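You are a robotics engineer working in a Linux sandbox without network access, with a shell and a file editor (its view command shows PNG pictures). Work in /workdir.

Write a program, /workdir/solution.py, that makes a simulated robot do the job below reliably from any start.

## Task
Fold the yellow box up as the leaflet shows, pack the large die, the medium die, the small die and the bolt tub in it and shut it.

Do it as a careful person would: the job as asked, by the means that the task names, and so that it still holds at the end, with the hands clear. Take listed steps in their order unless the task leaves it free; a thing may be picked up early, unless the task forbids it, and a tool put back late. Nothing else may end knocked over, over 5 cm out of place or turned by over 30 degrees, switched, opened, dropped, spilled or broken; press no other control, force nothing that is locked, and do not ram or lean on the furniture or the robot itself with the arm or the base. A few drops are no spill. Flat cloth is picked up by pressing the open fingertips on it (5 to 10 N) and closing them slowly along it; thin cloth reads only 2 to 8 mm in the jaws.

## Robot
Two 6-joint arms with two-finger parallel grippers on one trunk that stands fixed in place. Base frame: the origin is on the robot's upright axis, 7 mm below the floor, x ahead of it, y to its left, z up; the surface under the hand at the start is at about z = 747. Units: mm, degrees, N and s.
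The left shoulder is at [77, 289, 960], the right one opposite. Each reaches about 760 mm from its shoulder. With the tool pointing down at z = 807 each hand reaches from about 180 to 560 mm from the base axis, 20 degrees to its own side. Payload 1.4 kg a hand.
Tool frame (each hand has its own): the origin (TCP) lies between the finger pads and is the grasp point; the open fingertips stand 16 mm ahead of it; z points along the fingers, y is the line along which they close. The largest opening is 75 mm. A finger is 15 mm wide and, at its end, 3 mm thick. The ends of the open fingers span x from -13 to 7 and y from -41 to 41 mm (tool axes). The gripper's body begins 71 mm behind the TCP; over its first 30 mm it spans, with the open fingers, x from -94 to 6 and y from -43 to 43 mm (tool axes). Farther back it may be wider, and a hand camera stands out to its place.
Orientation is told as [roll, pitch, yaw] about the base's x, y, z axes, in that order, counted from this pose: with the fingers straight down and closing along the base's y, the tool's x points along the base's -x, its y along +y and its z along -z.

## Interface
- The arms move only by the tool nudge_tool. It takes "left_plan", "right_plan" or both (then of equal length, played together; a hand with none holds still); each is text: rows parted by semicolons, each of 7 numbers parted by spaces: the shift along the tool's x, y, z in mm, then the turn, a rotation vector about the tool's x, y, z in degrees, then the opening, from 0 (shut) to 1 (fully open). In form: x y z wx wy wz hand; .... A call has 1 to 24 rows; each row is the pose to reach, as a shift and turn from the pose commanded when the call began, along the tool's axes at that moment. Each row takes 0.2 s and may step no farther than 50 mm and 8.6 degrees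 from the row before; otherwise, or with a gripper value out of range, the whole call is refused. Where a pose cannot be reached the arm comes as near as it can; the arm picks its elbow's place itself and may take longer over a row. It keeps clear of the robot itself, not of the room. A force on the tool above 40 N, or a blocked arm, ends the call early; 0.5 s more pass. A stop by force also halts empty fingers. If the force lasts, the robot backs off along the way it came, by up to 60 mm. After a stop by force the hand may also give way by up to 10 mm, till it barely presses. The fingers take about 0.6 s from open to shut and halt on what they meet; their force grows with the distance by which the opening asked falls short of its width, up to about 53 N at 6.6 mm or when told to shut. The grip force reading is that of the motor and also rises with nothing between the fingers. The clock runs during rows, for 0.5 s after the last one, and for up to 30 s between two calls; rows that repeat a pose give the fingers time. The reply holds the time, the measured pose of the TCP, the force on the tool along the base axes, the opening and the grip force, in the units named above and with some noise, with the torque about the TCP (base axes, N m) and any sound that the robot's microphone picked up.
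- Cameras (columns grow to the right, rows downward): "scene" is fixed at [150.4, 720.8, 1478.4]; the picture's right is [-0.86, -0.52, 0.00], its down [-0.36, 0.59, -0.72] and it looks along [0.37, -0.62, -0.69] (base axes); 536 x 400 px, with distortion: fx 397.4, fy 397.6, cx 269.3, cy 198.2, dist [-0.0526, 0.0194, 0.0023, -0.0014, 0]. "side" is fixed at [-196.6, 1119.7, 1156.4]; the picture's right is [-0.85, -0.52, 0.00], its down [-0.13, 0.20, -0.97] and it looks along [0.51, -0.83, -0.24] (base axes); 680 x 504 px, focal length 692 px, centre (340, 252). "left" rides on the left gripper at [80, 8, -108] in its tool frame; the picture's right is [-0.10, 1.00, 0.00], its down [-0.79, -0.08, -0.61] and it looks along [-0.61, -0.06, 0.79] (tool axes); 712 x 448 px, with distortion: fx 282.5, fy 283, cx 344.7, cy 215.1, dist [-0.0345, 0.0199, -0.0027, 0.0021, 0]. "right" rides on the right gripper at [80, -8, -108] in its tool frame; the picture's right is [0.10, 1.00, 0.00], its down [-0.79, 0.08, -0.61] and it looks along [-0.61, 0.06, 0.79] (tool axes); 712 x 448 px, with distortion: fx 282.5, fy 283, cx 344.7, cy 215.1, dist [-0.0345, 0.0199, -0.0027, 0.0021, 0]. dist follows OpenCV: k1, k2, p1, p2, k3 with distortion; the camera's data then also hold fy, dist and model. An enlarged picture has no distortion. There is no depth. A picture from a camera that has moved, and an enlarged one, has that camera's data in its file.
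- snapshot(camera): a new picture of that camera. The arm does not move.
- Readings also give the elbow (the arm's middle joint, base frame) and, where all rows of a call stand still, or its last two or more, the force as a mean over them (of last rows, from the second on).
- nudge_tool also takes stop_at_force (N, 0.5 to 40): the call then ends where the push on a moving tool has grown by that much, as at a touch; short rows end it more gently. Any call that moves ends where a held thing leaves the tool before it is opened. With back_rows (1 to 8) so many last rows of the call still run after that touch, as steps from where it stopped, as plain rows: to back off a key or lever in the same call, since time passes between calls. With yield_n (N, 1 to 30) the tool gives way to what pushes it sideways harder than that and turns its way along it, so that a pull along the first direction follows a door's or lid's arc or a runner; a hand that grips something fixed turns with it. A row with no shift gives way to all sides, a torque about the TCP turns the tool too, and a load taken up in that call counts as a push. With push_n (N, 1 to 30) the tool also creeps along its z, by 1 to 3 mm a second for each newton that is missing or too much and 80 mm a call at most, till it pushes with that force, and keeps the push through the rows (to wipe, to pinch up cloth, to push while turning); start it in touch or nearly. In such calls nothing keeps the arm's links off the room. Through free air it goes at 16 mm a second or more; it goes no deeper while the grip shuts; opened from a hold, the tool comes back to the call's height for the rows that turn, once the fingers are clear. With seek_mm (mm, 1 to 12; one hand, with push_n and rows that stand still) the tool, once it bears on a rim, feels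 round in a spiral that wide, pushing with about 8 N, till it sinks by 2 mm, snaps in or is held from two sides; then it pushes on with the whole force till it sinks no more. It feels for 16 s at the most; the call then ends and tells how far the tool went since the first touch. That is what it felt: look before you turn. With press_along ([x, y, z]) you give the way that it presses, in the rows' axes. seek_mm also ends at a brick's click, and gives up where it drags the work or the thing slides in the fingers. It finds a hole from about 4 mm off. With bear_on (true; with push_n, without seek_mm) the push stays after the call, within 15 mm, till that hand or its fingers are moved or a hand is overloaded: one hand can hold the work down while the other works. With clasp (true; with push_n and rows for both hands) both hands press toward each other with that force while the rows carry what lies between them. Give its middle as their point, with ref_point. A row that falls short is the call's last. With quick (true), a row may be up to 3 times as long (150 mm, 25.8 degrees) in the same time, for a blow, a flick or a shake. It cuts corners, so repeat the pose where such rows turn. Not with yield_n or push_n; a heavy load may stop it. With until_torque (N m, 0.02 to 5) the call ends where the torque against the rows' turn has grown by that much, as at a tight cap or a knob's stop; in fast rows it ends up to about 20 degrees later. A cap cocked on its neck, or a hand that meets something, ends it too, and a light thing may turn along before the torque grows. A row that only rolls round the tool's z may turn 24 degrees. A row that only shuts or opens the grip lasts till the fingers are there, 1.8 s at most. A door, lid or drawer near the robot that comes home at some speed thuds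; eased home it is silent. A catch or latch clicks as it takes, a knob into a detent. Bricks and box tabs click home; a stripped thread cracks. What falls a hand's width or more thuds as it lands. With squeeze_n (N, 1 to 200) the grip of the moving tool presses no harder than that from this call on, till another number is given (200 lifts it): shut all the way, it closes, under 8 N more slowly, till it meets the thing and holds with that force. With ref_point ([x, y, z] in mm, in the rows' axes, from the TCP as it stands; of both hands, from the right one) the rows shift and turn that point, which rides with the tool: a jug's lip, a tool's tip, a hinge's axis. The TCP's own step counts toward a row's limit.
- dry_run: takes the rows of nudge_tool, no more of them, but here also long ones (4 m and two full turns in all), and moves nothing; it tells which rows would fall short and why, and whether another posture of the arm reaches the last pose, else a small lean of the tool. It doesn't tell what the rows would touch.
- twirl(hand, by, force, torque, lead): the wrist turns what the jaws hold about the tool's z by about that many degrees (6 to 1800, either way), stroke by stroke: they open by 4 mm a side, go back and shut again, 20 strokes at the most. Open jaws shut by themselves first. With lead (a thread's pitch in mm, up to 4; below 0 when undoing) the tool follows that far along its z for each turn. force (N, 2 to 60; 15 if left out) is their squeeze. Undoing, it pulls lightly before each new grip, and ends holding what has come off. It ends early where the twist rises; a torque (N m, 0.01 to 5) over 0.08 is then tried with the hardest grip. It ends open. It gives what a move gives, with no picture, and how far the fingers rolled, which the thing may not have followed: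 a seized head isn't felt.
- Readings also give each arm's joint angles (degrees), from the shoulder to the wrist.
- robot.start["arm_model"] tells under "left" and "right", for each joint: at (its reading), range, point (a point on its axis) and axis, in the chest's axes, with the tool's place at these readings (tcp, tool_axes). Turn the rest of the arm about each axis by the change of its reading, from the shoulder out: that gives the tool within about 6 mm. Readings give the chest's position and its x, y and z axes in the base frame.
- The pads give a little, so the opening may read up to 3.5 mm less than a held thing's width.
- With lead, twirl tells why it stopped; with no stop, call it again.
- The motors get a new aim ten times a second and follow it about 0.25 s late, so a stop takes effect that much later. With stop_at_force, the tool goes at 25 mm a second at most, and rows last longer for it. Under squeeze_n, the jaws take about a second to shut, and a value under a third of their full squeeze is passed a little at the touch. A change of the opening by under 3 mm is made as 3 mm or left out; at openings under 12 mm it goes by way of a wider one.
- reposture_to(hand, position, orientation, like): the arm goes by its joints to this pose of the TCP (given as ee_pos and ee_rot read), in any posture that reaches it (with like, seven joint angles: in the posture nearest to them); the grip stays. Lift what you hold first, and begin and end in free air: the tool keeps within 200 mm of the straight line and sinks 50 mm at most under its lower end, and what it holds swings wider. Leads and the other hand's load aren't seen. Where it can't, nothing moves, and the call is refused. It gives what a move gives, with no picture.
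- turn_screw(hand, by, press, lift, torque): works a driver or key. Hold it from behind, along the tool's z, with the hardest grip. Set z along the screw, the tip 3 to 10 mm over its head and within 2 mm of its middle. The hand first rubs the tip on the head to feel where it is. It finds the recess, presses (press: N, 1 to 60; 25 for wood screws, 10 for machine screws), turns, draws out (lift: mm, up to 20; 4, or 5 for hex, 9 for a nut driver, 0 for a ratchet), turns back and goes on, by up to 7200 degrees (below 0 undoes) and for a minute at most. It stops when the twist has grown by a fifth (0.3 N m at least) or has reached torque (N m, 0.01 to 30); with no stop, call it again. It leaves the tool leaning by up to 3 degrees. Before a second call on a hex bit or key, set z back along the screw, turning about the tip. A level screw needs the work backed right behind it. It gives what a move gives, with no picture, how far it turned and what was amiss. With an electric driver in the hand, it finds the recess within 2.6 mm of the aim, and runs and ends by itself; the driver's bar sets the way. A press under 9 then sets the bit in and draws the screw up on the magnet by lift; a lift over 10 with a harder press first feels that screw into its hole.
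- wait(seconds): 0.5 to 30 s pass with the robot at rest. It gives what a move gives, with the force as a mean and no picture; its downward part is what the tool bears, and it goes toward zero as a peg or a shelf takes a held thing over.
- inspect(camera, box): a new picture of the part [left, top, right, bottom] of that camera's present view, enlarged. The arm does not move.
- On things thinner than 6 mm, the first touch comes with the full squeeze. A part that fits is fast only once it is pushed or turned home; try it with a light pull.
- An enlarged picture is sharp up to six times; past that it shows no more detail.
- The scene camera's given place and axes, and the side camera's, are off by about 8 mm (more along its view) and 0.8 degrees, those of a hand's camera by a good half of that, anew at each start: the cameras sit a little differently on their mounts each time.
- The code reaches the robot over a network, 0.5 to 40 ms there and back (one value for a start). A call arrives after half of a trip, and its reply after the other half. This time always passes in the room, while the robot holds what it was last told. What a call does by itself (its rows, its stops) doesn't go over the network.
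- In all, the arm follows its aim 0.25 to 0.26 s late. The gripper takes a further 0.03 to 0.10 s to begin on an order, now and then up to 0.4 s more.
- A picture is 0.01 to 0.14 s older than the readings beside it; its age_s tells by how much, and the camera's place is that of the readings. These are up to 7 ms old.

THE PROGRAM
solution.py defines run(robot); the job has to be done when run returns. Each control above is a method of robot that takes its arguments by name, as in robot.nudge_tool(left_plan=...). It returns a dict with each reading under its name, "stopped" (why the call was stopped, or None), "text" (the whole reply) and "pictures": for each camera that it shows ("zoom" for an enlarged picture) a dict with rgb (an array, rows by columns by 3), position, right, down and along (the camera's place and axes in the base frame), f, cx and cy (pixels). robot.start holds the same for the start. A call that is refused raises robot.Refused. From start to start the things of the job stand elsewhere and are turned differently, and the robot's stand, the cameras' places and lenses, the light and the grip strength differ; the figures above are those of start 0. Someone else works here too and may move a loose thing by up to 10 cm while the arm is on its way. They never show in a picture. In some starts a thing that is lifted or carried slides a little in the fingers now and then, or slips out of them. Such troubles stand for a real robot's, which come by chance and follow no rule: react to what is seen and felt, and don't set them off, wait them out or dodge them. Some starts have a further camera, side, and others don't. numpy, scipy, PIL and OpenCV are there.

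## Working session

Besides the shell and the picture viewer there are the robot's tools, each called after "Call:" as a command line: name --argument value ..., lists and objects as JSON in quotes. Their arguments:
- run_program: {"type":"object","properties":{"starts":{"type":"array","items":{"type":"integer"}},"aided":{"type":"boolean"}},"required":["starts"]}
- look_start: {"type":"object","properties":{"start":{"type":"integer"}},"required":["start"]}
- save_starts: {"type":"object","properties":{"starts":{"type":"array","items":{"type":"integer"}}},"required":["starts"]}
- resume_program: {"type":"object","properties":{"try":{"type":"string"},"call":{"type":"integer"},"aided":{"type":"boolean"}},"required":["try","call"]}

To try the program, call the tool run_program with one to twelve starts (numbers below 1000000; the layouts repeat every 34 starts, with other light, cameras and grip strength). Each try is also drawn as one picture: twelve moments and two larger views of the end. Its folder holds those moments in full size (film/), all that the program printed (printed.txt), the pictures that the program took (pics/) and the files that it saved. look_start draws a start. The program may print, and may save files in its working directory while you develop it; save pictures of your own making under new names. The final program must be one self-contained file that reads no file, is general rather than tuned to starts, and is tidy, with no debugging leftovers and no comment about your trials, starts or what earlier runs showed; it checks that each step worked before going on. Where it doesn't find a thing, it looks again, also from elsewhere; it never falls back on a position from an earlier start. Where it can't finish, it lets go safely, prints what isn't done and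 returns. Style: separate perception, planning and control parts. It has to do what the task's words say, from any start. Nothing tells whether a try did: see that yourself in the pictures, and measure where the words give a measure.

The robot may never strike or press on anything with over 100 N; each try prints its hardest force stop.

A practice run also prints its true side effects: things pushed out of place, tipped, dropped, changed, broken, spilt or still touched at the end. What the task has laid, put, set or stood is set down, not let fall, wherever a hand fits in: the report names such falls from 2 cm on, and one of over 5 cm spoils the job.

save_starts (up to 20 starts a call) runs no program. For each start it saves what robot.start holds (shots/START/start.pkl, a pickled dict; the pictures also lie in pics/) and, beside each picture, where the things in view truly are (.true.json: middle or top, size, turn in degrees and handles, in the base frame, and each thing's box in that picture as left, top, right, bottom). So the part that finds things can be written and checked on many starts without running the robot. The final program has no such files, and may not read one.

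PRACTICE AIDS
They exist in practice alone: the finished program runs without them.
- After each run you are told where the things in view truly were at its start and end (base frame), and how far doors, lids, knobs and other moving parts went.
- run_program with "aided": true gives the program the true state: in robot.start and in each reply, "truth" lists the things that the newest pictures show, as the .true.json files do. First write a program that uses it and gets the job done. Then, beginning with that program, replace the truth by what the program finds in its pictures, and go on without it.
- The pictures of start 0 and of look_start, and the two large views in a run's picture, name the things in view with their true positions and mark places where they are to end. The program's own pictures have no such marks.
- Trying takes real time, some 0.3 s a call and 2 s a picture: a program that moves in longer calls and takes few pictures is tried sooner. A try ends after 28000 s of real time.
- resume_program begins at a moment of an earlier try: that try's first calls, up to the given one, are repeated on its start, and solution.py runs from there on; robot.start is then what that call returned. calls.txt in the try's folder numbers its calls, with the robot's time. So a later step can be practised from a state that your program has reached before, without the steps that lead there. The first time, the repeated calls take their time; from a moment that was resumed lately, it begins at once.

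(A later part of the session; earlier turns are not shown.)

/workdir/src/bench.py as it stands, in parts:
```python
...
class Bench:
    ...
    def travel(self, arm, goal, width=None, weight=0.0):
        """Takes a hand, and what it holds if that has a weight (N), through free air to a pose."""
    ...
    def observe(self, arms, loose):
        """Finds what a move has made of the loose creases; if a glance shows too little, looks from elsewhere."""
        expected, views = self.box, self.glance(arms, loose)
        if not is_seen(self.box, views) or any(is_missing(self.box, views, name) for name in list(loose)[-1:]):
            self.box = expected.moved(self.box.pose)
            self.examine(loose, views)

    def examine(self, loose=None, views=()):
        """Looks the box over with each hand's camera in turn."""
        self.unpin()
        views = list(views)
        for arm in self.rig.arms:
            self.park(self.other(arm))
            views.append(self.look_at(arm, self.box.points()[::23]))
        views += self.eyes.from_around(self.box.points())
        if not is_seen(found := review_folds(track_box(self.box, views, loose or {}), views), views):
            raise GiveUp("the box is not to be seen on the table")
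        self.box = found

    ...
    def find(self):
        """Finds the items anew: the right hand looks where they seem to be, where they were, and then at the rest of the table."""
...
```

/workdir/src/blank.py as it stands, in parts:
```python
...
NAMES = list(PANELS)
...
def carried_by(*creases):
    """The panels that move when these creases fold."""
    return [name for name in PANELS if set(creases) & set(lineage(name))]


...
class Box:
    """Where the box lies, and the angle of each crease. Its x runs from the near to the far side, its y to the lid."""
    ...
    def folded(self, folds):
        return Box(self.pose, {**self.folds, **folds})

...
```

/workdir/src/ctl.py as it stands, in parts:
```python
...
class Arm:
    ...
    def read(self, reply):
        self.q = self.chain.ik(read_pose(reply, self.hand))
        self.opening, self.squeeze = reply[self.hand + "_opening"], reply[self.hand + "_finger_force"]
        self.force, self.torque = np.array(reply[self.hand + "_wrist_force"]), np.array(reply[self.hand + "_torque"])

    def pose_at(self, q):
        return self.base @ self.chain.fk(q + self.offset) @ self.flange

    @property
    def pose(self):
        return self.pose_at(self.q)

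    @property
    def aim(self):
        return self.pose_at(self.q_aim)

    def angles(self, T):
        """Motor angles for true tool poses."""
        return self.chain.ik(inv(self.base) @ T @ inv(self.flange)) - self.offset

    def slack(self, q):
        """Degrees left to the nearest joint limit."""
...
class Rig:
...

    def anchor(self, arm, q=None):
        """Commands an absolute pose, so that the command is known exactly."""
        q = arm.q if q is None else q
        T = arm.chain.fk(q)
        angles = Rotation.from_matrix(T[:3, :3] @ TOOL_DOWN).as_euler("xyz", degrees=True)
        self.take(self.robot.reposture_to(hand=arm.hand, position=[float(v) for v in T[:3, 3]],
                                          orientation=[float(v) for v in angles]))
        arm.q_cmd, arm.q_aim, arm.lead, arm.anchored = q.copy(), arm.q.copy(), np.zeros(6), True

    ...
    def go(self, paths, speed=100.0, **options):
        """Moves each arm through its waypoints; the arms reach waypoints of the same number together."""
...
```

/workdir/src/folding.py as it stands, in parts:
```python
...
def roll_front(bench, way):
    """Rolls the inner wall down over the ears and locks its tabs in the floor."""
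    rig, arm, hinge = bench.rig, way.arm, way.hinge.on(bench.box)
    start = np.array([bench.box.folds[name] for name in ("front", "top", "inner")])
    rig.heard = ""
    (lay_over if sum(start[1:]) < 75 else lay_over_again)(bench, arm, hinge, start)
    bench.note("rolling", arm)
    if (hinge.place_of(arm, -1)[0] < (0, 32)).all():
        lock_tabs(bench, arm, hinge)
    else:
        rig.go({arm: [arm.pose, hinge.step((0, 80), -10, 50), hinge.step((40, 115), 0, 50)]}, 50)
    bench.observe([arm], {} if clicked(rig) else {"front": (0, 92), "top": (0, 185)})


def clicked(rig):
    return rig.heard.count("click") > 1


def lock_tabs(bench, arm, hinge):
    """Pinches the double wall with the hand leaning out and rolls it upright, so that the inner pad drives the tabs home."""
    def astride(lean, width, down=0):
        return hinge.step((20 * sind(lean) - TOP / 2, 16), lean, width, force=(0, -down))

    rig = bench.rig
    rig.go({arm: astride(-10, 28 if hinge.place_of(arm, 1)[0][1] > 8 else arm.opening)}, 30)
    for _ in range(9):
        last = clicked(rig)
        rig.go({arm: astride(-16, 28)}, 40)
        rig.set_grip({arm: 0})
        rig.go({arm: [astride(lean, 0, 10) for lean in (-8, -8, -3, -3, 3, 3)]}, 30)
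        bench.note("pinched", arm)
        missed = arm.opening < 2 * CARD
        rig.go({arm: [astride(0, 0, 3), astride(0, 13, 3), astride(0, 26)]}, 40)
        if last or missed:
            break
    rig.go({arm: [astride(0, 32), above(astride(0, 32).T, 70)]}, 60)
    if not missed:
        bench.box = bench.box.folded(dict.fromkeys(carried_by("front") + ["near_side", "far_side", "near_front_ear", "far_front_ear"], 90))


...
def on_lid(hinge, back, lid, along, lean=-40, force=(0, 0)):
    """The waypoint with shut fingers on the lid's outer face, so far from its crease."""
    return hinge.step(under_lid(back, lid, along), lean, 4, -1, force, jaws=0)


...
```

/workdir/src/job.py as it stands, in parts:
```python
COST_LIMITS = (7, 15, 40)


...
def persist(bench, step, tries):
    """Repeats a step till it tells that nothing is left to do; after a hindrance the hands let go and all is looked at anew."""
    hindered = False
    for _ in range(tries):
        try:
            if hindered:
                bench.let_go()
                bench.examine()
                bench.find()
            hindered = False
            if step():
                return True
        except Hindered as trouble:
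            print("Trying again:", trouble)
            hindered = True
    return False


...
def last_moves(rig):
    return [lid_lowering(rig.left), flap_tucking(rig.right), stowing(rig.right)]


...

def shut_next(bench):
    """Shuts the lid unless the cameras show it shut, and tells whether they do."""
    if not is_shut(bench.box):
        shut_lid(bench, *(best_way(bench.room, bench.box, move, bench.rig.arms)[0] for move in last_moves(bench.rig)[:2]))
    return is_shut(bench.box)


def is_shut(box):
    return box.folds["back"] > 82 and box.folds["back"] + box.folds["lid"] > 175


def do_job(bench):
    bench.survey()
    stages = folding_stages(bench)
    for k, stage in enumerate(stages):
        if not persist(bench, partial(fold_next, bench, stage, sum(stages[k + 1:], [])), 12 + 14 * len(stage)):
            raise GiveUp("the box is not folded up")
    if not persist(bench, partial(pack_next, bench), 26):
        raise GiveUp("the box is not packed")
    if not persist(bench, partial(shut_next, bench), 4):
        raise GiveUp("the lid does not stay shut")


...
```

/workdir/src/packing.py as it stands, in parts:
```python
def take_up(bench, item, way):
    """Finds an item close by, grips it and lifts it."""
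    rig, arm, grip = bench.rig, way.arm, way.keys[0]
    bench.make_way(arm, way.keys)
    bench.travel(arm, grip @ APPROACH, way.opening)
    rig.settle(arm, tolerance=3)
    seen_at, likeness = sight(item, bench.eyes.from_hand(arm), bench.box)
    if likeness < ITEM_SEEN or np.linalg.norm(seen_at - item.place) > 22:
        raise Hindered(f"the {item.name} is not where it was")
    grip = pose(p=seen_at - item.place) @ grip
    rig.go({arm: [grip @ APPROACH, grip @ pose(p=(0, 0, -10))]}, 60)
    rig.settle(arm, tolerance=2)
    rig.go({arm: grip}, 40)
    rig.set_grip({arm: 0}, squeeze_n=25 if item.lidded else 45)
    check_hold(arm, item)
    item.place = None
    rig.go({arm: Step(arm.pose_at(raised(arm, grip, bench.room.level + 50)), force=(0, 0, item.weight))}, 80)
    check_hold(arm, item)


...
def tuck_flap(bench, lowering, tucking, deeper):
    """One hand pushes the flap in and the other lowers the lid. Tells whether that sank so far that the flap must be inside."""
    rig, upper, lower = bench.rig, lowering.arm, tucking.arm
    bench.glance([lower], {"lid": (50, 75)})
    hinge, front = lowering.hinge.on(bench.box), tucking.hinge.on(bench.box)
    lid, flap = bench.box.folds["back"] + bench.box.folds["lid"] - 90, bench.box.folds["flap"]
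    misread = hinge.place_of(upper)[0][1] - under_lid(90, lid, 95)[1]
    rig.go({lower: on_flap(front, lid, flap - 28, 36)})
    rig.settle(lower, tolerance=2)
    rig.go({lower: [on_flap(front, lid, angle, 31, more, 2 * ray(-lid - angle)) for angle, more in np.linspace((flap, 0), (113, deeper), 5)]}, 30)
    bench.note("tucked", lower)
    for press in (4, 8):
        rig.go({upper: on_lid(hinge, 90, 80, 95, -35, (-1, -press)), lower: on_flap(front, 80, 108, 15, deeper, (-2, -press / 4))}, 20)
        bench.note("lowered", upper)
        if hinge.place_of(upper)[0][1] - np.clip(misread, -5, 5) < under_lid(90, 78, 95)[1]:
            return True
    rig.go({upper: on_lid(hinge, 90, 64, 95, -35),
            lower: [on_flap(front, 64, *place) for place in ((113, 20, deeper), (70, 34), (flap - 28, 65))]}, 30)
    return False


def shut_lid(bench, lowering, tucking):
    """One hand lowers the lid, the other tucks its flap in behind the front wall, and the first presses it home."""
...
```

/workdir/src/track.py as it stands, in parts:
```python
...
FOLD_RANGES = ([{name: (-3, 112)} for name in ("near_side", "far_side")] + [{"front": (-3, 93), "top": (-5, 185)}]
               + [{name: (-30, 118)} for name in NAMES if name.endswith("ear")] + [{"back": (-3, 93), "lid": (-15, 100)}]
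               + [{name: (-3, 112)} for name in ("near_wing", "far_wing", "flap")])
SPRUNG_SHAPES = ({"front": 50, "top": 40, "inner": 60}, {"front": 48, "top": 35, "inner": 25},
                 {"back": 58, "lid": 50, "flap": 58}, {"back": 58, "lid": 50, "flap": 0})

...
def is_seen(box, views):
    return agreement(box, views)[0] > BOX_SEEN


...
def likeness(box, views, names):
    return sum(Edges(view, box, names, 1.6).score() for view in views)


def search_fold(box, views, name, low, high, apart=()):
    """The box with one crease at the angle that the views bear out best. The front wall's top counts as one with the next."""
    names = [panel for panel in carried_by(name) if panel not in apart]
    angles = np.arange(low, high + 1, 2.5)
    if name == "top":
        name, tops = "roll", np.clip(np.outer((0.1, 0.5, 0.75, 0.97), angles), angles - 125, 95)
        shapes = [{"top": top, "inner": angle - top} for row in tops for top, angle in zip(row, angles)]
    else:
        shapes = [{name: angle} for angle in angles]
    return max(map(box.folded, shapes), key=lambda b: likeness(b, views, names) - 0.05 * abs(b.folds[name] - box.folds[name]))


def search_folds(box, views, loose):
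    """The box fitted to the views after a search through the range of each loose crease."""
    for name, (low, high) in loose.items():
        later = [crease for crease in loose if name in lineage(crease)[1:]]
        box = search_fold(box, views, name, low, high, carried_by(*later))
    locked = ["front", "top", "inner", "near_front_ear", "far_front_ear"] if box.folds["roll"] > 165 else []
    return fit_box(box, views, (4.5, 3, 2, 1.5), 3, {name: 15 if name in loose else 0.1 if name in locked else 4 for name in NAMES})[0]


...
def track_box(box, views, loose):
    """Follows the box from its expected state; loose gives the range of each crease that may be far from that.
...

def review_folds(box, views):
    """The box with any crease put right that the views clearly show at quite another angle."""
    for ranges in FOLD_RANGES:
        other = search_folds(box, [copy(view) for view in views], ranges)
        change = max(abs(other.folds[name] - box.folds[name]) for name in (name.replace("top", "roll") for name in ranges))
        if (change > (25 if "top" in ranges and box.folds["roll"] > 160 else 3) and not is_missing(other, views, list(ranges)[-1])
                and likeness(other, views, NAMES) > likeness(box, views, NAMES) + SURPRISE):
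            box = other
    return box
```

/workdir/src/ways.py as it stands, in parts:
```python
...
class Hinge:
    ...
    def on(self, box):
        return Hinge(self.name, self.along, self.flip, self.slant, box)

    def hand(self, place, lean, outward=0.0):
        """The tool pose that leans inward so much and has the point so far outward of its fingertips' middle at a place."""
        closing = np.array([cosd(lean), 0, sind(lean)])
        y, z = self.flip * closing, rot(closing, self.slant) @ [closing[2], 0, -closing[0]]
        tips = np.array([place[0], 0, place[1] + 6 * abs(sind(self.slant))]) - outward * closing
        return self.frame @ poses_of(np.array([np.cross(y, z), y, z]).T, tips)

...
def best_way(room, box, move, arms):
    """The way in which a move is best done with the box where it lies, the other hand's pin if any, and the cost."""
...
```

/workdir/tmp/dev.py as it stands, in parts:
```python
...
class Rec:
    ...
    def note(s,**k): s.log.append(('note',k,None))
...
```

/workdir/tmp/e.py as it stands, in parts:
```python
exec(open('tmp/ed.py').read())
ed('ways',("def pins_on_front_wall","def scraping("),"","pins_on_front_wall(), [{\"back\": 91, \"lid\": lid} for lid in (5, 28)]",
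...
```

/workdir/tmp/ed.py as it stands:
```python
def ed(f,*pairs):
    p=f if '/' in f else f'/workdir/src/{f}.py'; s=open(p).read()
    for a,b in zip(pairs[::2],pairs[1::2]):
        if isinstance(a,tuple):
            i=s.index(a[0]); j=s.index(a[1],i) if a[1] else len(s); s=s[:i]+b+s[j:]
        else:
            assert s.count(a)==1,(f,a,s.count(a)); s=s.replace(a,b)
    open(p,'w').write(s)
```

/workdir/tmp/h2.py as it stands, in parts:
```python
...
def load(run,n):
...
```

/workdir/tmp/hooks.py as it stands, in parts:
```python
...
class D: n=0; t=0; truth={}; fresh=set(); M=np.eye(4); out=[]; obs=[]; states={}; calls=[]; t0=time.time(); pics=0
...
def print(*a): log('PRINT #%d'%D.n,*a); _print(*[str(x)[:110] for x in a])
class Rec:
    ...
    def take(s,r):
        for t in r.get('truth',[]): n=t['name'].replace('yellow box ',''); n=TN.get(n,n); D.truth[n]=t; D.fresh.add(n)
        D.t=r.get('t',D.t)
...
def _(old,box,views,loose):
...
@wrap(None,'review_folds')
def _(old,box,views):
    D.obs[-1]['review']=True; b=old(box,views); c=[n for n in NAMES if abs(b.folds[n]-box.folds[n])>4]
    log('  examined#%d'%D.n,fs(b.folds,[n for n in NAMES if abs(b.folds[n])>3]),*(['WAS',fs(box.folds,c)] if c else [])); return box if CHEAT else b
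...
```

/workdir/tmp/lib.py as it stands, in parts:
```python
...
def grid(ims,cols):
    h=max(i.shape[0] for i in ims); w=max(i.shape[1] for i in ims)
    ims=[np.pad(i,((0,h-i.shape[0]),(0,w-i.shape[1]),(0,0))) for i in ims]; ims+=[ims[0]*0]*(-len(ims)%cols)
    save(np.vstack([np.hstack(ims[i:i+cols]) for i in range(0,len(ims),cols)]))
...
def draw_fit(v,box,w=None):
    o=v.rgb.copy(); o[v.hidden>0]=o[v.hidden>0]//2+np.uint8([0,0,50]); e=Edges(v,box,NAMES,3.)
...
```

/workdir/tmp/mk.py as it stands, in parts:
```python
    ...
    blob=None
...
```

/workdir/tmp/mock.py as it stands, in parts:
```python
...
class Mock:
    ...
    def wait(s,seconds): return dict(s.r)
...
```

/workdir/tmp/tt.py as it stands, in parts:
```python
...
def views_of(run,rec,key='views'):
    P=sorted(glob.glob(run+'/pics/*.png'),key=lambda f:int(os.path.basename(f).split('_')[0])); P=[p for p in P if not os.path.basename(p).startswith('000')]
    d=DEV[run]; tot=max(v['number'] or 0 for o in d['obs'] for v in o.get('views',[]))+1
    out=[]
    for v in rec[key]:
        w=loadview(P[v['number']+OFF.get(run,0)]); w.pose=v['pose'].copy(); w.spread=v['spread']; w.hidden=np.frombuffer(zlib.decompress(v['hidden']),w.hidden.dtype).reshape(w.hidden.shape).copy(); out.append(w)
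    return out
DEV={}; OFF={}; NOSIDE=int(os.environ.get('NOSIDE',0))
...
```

```bash
cd /workdir && sed -n 9,93p src/track.py; cat > tmp/a.py <<'E'
exec(open('/workdir/tmp/tt.py').read().split('def records')[0])
ims=[]
for run in ['runs/131_start37','runs/126_start35']:
    DEV[run]=d=pickle.load(open(run+'/dev.pkl','rb'))
    for o in d['obs']:
        if o.get('loose',{}).get('lid')==(10,95):
            V=views_of(run,o); F=dict(o['folds'],top=90,inner=90); b=track_box(Box(o['pose'],F),V,o['loose'])
            print(run,o['n'],b.folds['back'],b.folds['lid'],[(l,round(likeness(b.folded({'back':88,'lid':l}),V,NAMES))) for l in range(76,98,3)])
            if not ims: ims=[draw_fit(v,b,430) for v in V[:3]]
grid(ims,3)
E
python tmp/a.py
```

```text
def card_met(frames, eye, targets):
    """For rays from the eye through targets, how far (mm) past the target each panel is met; infinite where it isn't."""
    R, p = frames[:, :3, :3], frames[:, None, :3, 3]
    start, way = (eye - p) @ R, (targets - eye) @ R
    share = (CARD / 2 - start[..., 2]) / np.where(np.abs(way[..., 2]) < 1e-6, 1e-6, way[..., 2])
    met = panel_at(start[..., :2] + share[..., None] * way[..., :2]) == np.arange(len(frames))[:, None]
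    return np.where(met & (share > 0), (share - 1) * np.linalg.norm(targets - eye, axis=1), np.inf).T


class Edges:
    """The rims of the named panels that a view ought to show, and how far off (mm) it shows an edge for each."""

    def __init__(self, view, box, names, reach):
        frames, eye = np.array(list(box.panels.values())), view.pose[:3, 3]
        folds = np.abs([box.folds[name] for name in NAMES])
        chosen = np.isin(RIM_PANEL, [NAMES.index(name) for name in names])
        chosen &= (RIM_BEYOND < 0) | (folds[np.maximum(RIM_PANEL, RIM_BEYOND)] > 25)
        panel, cut = RIM_PANEL[chosen], RIM_BEYOND[chosen] < 0
        R = frames[panel, :3, :3]
        points, outward, face = turned(R, RIM_POINT[chosen]) + frames[panel, :3, 3], turned(R, RIM_NORMAL[chosen]), R[..., 2]
        sight = unit(eye - points)
        facing = (sight * face).sum(1)
        points = points + face * np.sign(facing)[:, None] * CARD / 2
        across = unit(np.cross(sight, np.cross(outward, face))) * np.sign(facing)[:, None]
        own = np.eye(len(NAMES), dtype=bool)[panel]
        covered = ((card_met(frames, eye, points) < 0) & ~own).any(1)
        backed = (np.isfinite(card_met(frames, eye, points + 2.5 * across)) & ~own).any(1)
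        shown = view.sees(points) & view.sees(points + 3 * across) & ~covered & (np.abs(facing) > 0.08) & (cut | ~backed)
        self.panel, self.points, self.across, self.backed = panel[shown], points[shown], across[shown], backed[shown]
        self.measure(view, reach)

    def measure(self, view, reach):
        pixels = view.project(self.points)
        per_mm = view.project(self.points + self.across) - pixels
        self.grain = np.maximum(1 / (np.linalg.norm(per_mm, axis=1) + 1e-6), 0.6)
        steps = np.linspace(-reach, reach, 2 * int(np.clip(2.5 * reach, 4, 30)) + 1)
        inner, outer = (sample(view.smooth, pixels[:, None] + per_mm[:, None] * (steps + s * self.grain[:, None])[..., None])
                        for s in (-1.3, 1.3))
        drop = yellowness(inner) - yellowness(outer)
        shading = 0.8 * np.abs(inner[..., 1] - outer[..., 1]) * (np.minimum(yellowness(inner), yellowness(outer)) > 35)
        contrast = np.where(self.backed[:, None], np.maximum(drop, shading), drop)
        k, rows = (contrast * (1 - 0.3 * (steps / reach) ** 2))[:, 1:-1].argmax(1) + 1, np.arange(len(pixels))
        a, b, c = (contrast[rows, k + i] for i in (-1, 0, 1))
        self.offset = steps[k] + (steps[1] - steps[0]) * np.clip(0.5 * (a - c) / np.minimum(a - 2 * b + c, -1e-6), -1, 1)
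        self.found = b > EDGE_CONTRAST
        self.strength = np.clip(b / EDGE_CONTRAST - 0.5, 0, 1)

    def score(self):
        """Rims that are shown count for this shape of the box, missing ones against it."""
        return (self.strength - np.where(self.backed, 0.3, 0.5)).sum()


def edge_rows(edges, box, view):
    """How the edges move with the box's shift and turn and its folds, and with the camera's turn and shift."""
    frames = box.panels
    axes = np.array([frames[name][:3, :3] @ [*PANELS[name][2], 0] for name in NAMES])
    pivots = np.array([apply(frames[name], [*PANELS[name][1], CARD / 2]) for name in NAMES])
    axes[0] = [0, 0, 1]
    turns = (np.cross(axes, edges.points[:, None] - pivots) * edges.across[:, None]).sum(-1) * CARRIES[edges.panel]
    camera = np.c_[np.radians(np.cross(edges.points - view.pose[:3, 3], edges.across)), edges.across]
    return np.c_[edges.across[:, :2], np.radians(turns)], -camera


def fit_box(box, views, reaches, place_spread, fold_spread, names=NAMES):
    """Fits the box, and the views' poses within their spread, to the edges. Gives it and the doubt about each fold."""
    spread = np.concatenate([np.array([1, 1, 0.3]) * place_spread, [fold_spread.get(name, 0.01) for name in NAMES[1:]]]
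                            + [view.spread for view in views])
    total, count = np.zeros(len(spread)), len(NAMES) + 2
    for reach in reaches:
        rows, offsets, grains = [], [], []
        for k, view in enumerate(views):
            edges = Edges(view, box, names, reach)
            row = np.zeros((len(edges.points), len(spread)))
            row[:, :count], row[:, count + 6 * k:count + 6 * k + 6] = edge_rows(edges, box, view)
            used = edges.found & ((reach < 5) | ~edges.backed)
            rows.append(row[used]), offsets.append(edges.offset[used]), grains.append(edges.grain[used])
        J, offset, grain = np.vstack(rows), np.concatenate(offsets), np.concatenate(grains)
        step = np.zeros(len(spread))
        for scale in (0.6, 0.3, 0.2, 0.2):
            weight = 1 / (1 + ((offset - J @ step) / (scale * reach + 0.2 * grain)) ** 2) / (2.5 * grain + 0.2 * reach) ** 2
            H = (J.T * weight) @ J + np.diag(spread ** -2.0)
            step = np.linalg.solve(H, (J.T * weight) @ offset - total / spread ** 2)
        total += step
        box = Box(level_pose(*(box.pose[:3, 3] + [*step[:2], 0]), yaw_of(box.pose) + step[2]),Traceback (most recent call last):
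  File "/workdir/tmp/a.py", line 7, in <module>
    V=views_of(run,o); F=dict(o['folds'],top=90,inner=90); b=track_box(Box(o['pose'],F),V,o['loose'])
  File "<string>", line 8, in views_of
ValueError: cannot reshape array of size 318976 into shape (504,680)
```

View /workdir/tmp/m.png

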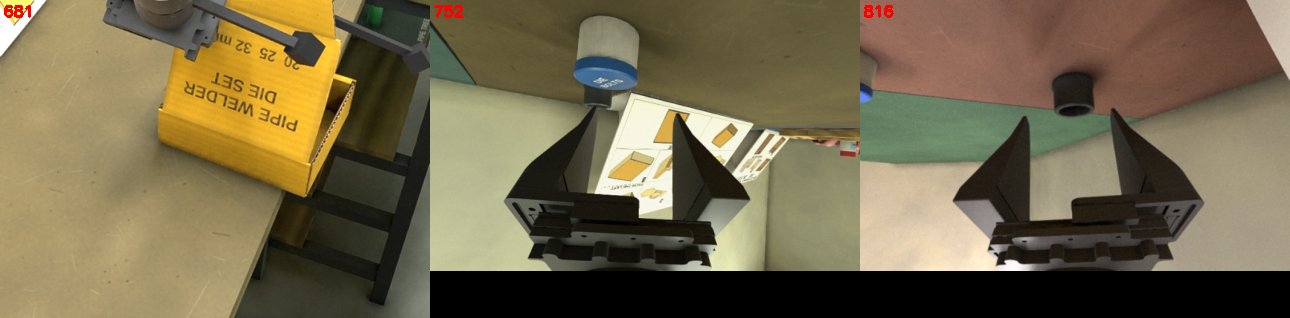

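```bash
cd /workdir && python - <<'E'
exec(open('tmp/ed.py').read())
ed('/workdir/tmp/tt.py',"P[v['number']+OFF.get(run,0)]","P[v['number']+len(P)-sum(c[1] in('snapshot','inspect') for c in d['calls'])]")
E
python tmp/a.py
```

```text
runs/131_start37 1014 88.20964401367235 87.06366725265198 [(76, 131), (79, 121), (82, 147), (85, 270), (88, 321), (91, 362), (94, 328), (97, 320)]
runs/131_start37 1039 87.97798686461778 88.46416977024386 [(76, 174), (79, 167), (82, 188), (85, 228), (88, 337), (91, 404), (94, 382), (97, 365)]
runs/126_start35 937 94.52948115481814 82.58116261998187 [(76, 63), (79, 83), (82, 97), (85, 207), (88, 251), (91, 270), (94, 244), (97, 233)]
```

View /workdir/tmp/m.png

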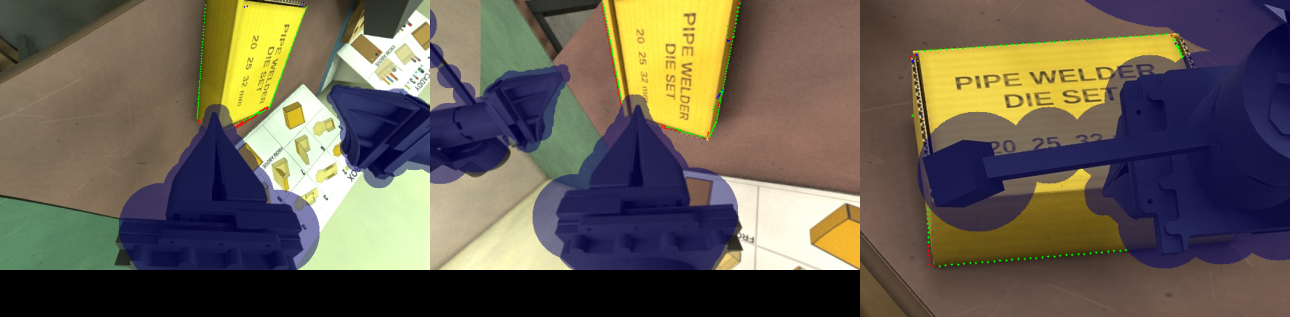

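```bash
cd /workdir && cat > tmp/e.py <<'E'
exec(open('tmp/ed.py').read())
ed('track',"names = [panel for panel in carried_by(name) if panel not in apart]",'names = NAMES if name == "lid" else [panel for panel in carried_by(name) if panel not in apart]',
'''    locked = ["front", "top", "inner", "near_front_ear", "far_front_ear"] if box.folds["roll"] > 165 else []''','''    locked = LOCKED if box.folds["roll"] > 165 else []''',
"SPRUNG_SHAPES = (",'LOCKED = ["front", "top", "inner", "near_side", "far_side", "near_front_ear", "far_front_ear"]\nSPRUNG_SHAPES = (',
'{"back": 58, "lid": 50, "flap": 0})','{"back": 58, "lid": 50, "flap": 0}, {"back": 22, "lid": 55}, {"back": 38, "lid": 85})',
"def review_folds(box, views):","def review_folds(box, views, settled):",
'''"""The box with any crease put right that the views clearly show at quite another angle."""
    for ranges in FOLD_RANGES:''','''"""The box with any crease, but for the settled ones, put right that the views clearly show at quite another angle."""
    for ranges in (ranges for ranges in FOLD_RANGES if not ranges.keys() & settled):''')
ed('bench',"""        if not is_seen(found := review_folds(track_box(self.box, views, loose or {}), views), views):
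""","""        found = review_folds(track_box(self.box, views, loose or {}), views, LOCKED if self.rig.clicked else [])
        if not is_seen(found, views):
""")
ed('ctl',"    def anchor(self",'''    @property
    def clicked(self):
        """Whether both tabs have been heard to go home."""
        return self.heard.count("click") > 1

    def anchor(self''')
s=open('src/folding.py').read().replace('''def clicked(rig):
    return rig.heard.count("click") > 1


''','').replace('clicked(rig)','rig.clicked').replace('carried_by("front") + ["near_side", "far_side", "near_front_ear", "far_front_ear"]','LOCKED'); open('src/folding.py','w').write(s)
ed('packing',("    hinge, front = lowering.hinge.on(bench.box), tucking.hinge.on(bench.box)\n    rig.go({lower: [front.hand",None),'''    rig.go({lower: [tucking.hinge.on(bench.box).hand(place, -40) for place in ((8, 64), (60, 100))]}, 50)
    press_home(bench, lowering)


def press_home(bench, lowering):
    """Presses the lid down, lets go, and looks after a while whether it has stayed there."""
    rig, arm, hinge = bench.rig, lowering.arm, lowering.hinge.on(bench.box)
    rig.go({arm: [on_lid(hinge, 90, 90, 100, -35, (0, -4)), on_lid(hinge, 90, 92, 100, -35, (0, -8))]}, 30)
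    bench.note("home", arm)
    rig.go({arm: [on_lid(hinge, 90, angle, 100, -35) for angle in (90, 70, 50, 20)]}, 50)
    bench.box = bench.box.folded({"back": 88, "lid": 91, "flap": 88, "near_wing": 92, "far_wing": 92})
    rig.take(rig.robot.wait(seconds=5))
    bench.observe(rig.arms, LID_RANGES)
''',"def take_up",'LID_RANGES = {"back": (10, 92), "lid": (-10, 98)}\n\n\ndef take_up')
ed('job',("def shut_next","def do_job"),'''def shut_next(bench):
    """Shuts the lid unless the cameras show it shut, and tells whether they do. One that is just ajar is only pressed."""
    if lid_gap(bench.box) > SHUT:
        lowering, tucking = (best_way(bench.room, bench.box, move, bench.rig.arms)[0] for move in last_moves(bench.rig)[:2])
        if lid_gap(bench.box) > AJAR:
            shut_lid(bench, lowering, tucking)
        else:
            bench.travel(lowering.arm, on_lid(lowering.hinge.on(bench.box), 90, 62, 100, -35).T, 0)
            press_home(bench, lowering)
    return lid_gap(bench.box) <= SHUT


def lid_gap(box):
    """By how many degrees the lid is short of shut."""
    return max(180 - box.folds["back"] - box.folds["lid"], 86 - box.folds["back"])


''',"COST_LIMITS = (7, 15, 40)","COST_LIMITS = (7, 15, 40)\nSHUT, AJAR = 5.0, 14.0",
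"""                bench.examine()
                bench.find()""","""                bench.examine(LID_RANGES if bench.box.folds["back"] > 10 else {})
                bench.find()""")
ed('/workdir/tmp/hooks.py',"def _(old,box,views):\n    D.obs[-1]['review']=True; b=old(box,views)","def _(old,box,views,settled):\n    D.obs[-1]['review']=True; b=old(box,views,settled)")
E
python tmp/e.py && python tmp/mk.py CHEAT=0 NOTES=1
```

```text
2596 lines
```

Call:
run_program --starts '[68,70,72,73,75,76,77,78,79,80]' --aided true

```text
start 68: the program ran to its end; ended at 2266 s after 982 calls; force stops 2, the hardest at 74 N; side effects: none; picture: runs/132_start68/film.png
truly, at the start (base frame, mm): yellow box middle [499.0, 177.0, 748.0], turned 2.0 degrees; large die middle [520.0, -139.0, 763.0], turned 152.0 degrees; yellow box inside top [498.0, 179.0, 750.0], turned 2.0 degrees; medium die middle [669.0, -88.0, 762.0], turned -169.0 degrees; small die middle [420.0, -53.0, 761.0], turned -62.0 degrees; bolt tub middle [431.0, -197.0, 762.0], turned 60.0 degrees; yellow box left side middle [388.0, 174.0, 748.0], turned to 0.0 degrees (shut 90.0, open 0.0); yellow box left front ear middle [391.0, 77.0, 748.0], turned to -0.0 degrees (shut 90.0, open 0.0); yellow box left back ear middle [386.0, 270.0, 748.0], turned to 0.0 degrees (shut 90.0, open 0.0); yellow box front wall middle [501.0, 82.0, 748.0], turned to -0.0 degrees (shut 90.0, open 0.0); yellow box wall top middle [502.0, 54.0, 748.0], turned to -0.0 degrees (shut 90.0, open 0.0); yellow box back wall middle [496.0, 273.0, 748.0], turned to -0.0 degrees (shut 90.0, open 0.0); yellow box left lid wing middle [393.0, 364.0, 748.0], turned to 0.0 degrees (shut 90.0, open 0.0);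 yellow box inner wall middle [503.0, 27.0, 748.0], turned to 0.0 degrees (shut 90.0, open 0.0); yellow box lid middle [494.0, 364.0, 748.0], turned to -0.0 degrees (shut 90.0, open 0.0); yellow box right side middle [609.0, 180.0, 748.0], turned to 0.0 degrees (shut 90.0, open 0.0)
truly, at the end (base frame, mm): yellow box middle [429.0, 1.0, 748.0], turned 18.0 degrees; large die middle [456.0, 37.0, 766.0], turned -31.0 degrees; yellow box inside top [428.0, 2.0, 750.0], turned 18.0 degrees; medium die middle [386.0, 13.0, 765.0], turned -76.0 degrees; small die middle [403.0, -35.0, 764.0], turned 18.0 degrees; bolt tub middle [472.0, -15.0, 765.0], turned 163.0 degrees; yellow box left front ear middle [395.0, -82.0, 772.0], turned to 89.6 degrees (shut 90.0, open 0.0); yellow box back wall middle [407.0, 70.0, 773.0], turned to 87.7 degrees (shut 90.0, open 0.0); yellow box left back ear middle [351.0, 47.0, 772.0], turned to 90.7 degrees (shut 90.0, open 0.0); yellow box wall top middle [449.0, -65.0, 797.0], turned to 82.5 degrees (shut 90.0, open 0.0); yellow box left side middle [346.0, -26.0, 773.0], turned to 90.0 degrees (shut 90.0, open 0.0); caddy middle [454.0, 693.0, 760.0], turned -83.0 degrees; yellow box right back ear middle [465.0, 83.0, 772.0], turned to 91.5 degrees (shut 90.0, open 0.0); yellow box front wall middle [450.0, -68.0, 773.0], turned to 89.4 degrees (shut 90.0, open 0.0); yellow box left lid wing middle [351.0, -19.0, 775.0], turned to 95.8 degrees (shut 90.0, open 0.0); yellow box inner wall middle [448.0, -61.0, 774.0], turned to 96.6 degrees (shut 90.0, open 0.0)
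truly, parts that move: yellow box left side turns from 90 (shut) to 0 (open) degrees: 0 at the start, 0 to 142.5 on the way, 90 at the end; yellow box left front ear turns from 90 (shut) to 0 (open) degrees: -0 at the start, -17.2 to 161 on the way, 89.6 at the end; yellow box left back ear turns from 90 (shut) to 0 (open) degrees: 0 at the start, -17.2 to 164.2 on the way, 90.7 at the end; yellow box front wall turns from 90 (shut) to 0 (open) degrees: -0 at the start, -6.6 to 91.8 on the way, 89.4 at the end; yellow box wall top turns from 90 (shut) to 0 (open) degrees: -0 at the start, -0.3 to 85.7 on the way, 82.5 at the end; yellow box back wall turns from 90 (shut) to 0 (open) degrees: -0 at the start, -0.7 to 90.6 on the way, 87.7 at the end; yellow box left lid wing turns from 90 (shut) to 0 (open) degrees: 0 at the start, 0 to 160.4 on the way, 95.8 at the end; yellow box inner wall turns from 90 (shut) to 0 (open) degrees: 0 at the start, -0.9 to 109.3 on the way, 96.6 at the end
Trying again: stopped in row 9 (right hand): the force on the tool passed its limit at 40 N (the readings are from after the
Trying again: stopped in row 13 (left hand): the force on the tool passed its limit at 74 N (the readings are from after the
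Trying again: the bolt tub is not in the hand
The box is folded, packed and shut.

start 70: the program ran to its end; ended at 1607 s after 840 calls; force stops 0; side effects: none; picture: runs/132_start70/film.png
truly, at the start (base frame, mm): yellow box middle [434.0, 75.0, 737.0], turned -38.0 degrees; large die middle [303.0, -249.0, 752.0], turned 79.0 degrees; yellow box inside top [435.0, 76.0, 738.0], turned -38.0 degrees; medium die middle [459.0, -245.0, 750.0], turned -93.0 degrees; small die middle [369.0, -311.0, 749.0], turned -131.0 degrees; bolt tub middle [288.0, -319.0, 751.0], turned -86.0 degrees; yellow box left front ear middle [287.0, 66.0, 737.0], turned to -0.0 degrees (shut 90.0, open 0.0); yellow box wall top middle [358.0, -22.0, 737.0], turned to -0.0 degrees (shut 90.0, open 0.0); yellow box inner wall middle [342.0, -43.0, 737.0], turned to 0.0 degrees (shut 90.0, open 0.0); yellow box front wall middle [375.0, 0.0, 737.0], turned to -0.0 degrees (shut 90.0, open 0.0); yellow box left side middle [347.0, 143.0, 737.0], turned to 0.0 degrees (shut 90.0, open 0.0); yellow box right front ear middle [461.0, -70.0, 737.0], turned to -0.0 degrees (shut 90.0, open 0.0); yellow box left back ear middle [406.0, 218.0, 737.0], turned to 0.0 degrees (shut 90.0, open 0.0); yellow box back wall middle [493.0, 150.0, 737.0], turned to -0.0 degrees (shut 90.0, open 0.0); yellow box right side middle [521.0, 7.0, 737.0], turned to 0.0 degrees (shut 90.0, open 0.0); yellow box right back ear middle [580.0, 82.0, 737.0], turned to 0.0 degrees (shut 90.0, open 0.0)
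truly, at the end (base frame, mm): yellow box middle [412.0, -60.0, 737.0], turned 19.0 degrees; large die middle [435.0, -27.0, 755.0], turned -21.0 degrees; yellow box inside top [411.0, -58.0, 738.0], turned 19.0 degrees; medium die middle [366.0, -46.0, 753.0], turned -84.0 degrees; small die middle [449.0, -68.0, 752.0], turned 158.0 degrees; bolt tub middle [378.0, -90.0, 754.0], turned -25.0 degrees; yellow box left front ear middle [380.0, -143.0, 761.0], turned to 89.6 degrees (shut 90.0, open 0.0); yellow box wall top middle [434.0, -125.0, 785.0], turned to 85.1 degrees (shut 90.0, open 0.0); yellow box left side middle [330.0, -88.0, 761.0], turned to 89.7 degrees (shut 90.0, open 0.0); caddy middle [529.0, 553.0, 748.0], turned -97.0 degrees; yellow box left lid wing middle [334.0, -82.0, 764.0], turned to 95.6 degrees (shut 90.0, open 0.0); yellow box front wall middle [435.0, -128.0, 761.0], turned to 89.4 degrees (shut 90.0, open 0.0); yellow box inner wall middle [433.0, -121.0, 762.0], turned to 94.0 degrees (shut 90.0, open 0.0); yellow box lid flap middle [431.0, -117.0, 760.0], turned to 85.1 degrees (shut 90.0, open 0.0); yellow box lid middle [410.0, -53.0, 782.0], turned to 94.6 degrees (shut 90.0, open 0.0); yellow box right front ear middle [488.0, -106.0, 761.0], turned to 89.6 degrees (shut 90.0, open 0.0)
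truly, parts that move: yellow box left front ear turns from 90 (shut) to 0 (open) degrees: -0 at the start, -24.5 to 164.1 on the way, 89.6 at the end; yellow box wall top turns from 90 (shut) to 0 (open) degrees: -0 at the start, -0.3 to 95 on the way, 85.1 at the end; yellow box inner wall turns from 90 (shut) to 0 (open) degrees: 0 at the start, -1.7 to 108.7 on the way, 94 at the end; yellow box front wall turns from 90 (shut) to 0 (open) degrees: -0 at the start, -5.3 to 90.5 on the way, 89.4 at the end; yellow box left side turns from 90 (shut) to 0 (open) degrees: 0 at the start, 0 to 145.6 on the way, 89.7 at the end; yellow box right front ear turns from 90 (shut) to 0 (open) degrees: -0 at the start, -27.5 to 151.5 on the way, 89.6 at the end; yellow box left back ear turns from 90 (shut) to 0 (open) degrees: 0 at the start, -24.5 to 164.7 on the way, 89.9 at the end; yellow box back wall turns from 90 (shut) to 0 (open) degrees: -0 at the start, -4.4 to 90.7 on the way, 87.6 at the end
The box is folded, packed and shut.

start 72: the program ran to its end; ended at 1173 s after 567 calls; force stops 1, the hardest at 40 N; side effects: none; picture: runs/132_start72/film.png
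truly, at the start (base frame, mm): yellow box middle [429.0, 81.0, 745.0], turned 18.0 degrees; large die middle [612.0, -105.0, 760.0], turned 111.0 degrees; yellow box inside top [428.0, 82.0, 747.0], turned 18.0 degrees; medium die middle [350.0, -98.0, 759.0], turned 103.0 degrees; small die middle [351.0, -180.0, 758.0], turned -103.0 degrees; bolt tub middle [507.0, -184.0, 759.0], turned -66.0 degrees; yellow box left back ear middle [294.0, 137.0, 745.0], turned to 0.0 degrees (shut 90.0, open 0.0); yellow box left side middle [324.0, 46.0, 745.0], turned to -0.0 degrees (shut 90.0, open 0.0); yellow box back wall middle [399.0, 172.0, 745.0], turned to -0.0 degrees (shut 90.0, open 0.0); yellow box left lid wing middle [275.0, 230.0, 745.0], turned to 0.0 degrees (shut 90.0, open 0.0); yellow box lid middle [371.0, 258.0, 745.0], turned to 0.0 degrees (shut 90.0, open 0.0); yellow box left front ear middle [354.0, -46.0, 745.0], turned to -0.0 degrees (shut 90.0, open 0.0); yellow box front wall middle [459.0, -10.0, 745.0], turned to -0.0 degrees (shut 90.0, open 0.0); yellow box right back ear middle [504.0, 206.0, 745.0], turned to 0.0 degrees (shut 90.0, open 0.0); yellow box lid flap middle [344.0, 340.0, 745.0], turned to 0.0 degrees (shut 90.0, open 0.0); yellow box right side middle [534.0, 115.0, 745.0], turned to 0.0 degrees (shut 90.0, open 0.0)
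truly, at the end (base frame, mm): yellow box middle [380.0, 69.0, 745.0], turned -2.0 degrees; large die middle [612.0, -105.0, 760.0], turned 111.0 degrees; yellow box inside top [380.0, 70.0, 747.0], turned -2.0 degrees; medium die middle [350.0, -98.0, 759.0], turned 103.0 degrees; small die middle [351.0, -180.0, 758.0], turned -103.0 degrees; bolt tub middle [507.0, -184.0, 759.0], turned -66.0 degrees; yellow box lid flap middle [389.0, 341.0, 745.0], turned to 0.1 degrees (shut 90.0, open 0.0); yellow box left lid wing middle [286.0, 261.0, 745.0], turned to 0.2 degrees (shut 90.0, open 0.0); yellow box lid middle [386.0, 255.0, 745.0], turned to -0.0 degrees (shut 90.0, open 0.0); yellow box right lid wing middle [486.0, 254.0, 745.0], turned to 0.1 degrees (shut 90.0, open 0.0); yellow box left back ear middle [319.0, 138.0, 773.0], turned to 91.6 degrees (shut 90.0, open 0.0); yellow box back wall middle [383.0, 164.0, 745.0], turned to 0.0 degrees (shut 90.0, open 0.0); yellow box right back ear middle [445.0, 134.0, 773.0], turned to 91.5 degrees (shut 90.0, open 0.0); caddy middle [431.0, 670.0, 757.0], turned -89.0 degrees; yellow box left side middle [290.0, 72.0, 769.0], turned to 82.4 degrees (shut 90.0, open 0.0); yellow box right side middle [469.0, 65.0, 769.0], turned to 82.8 degrees (shut 90.0, open 0.0)
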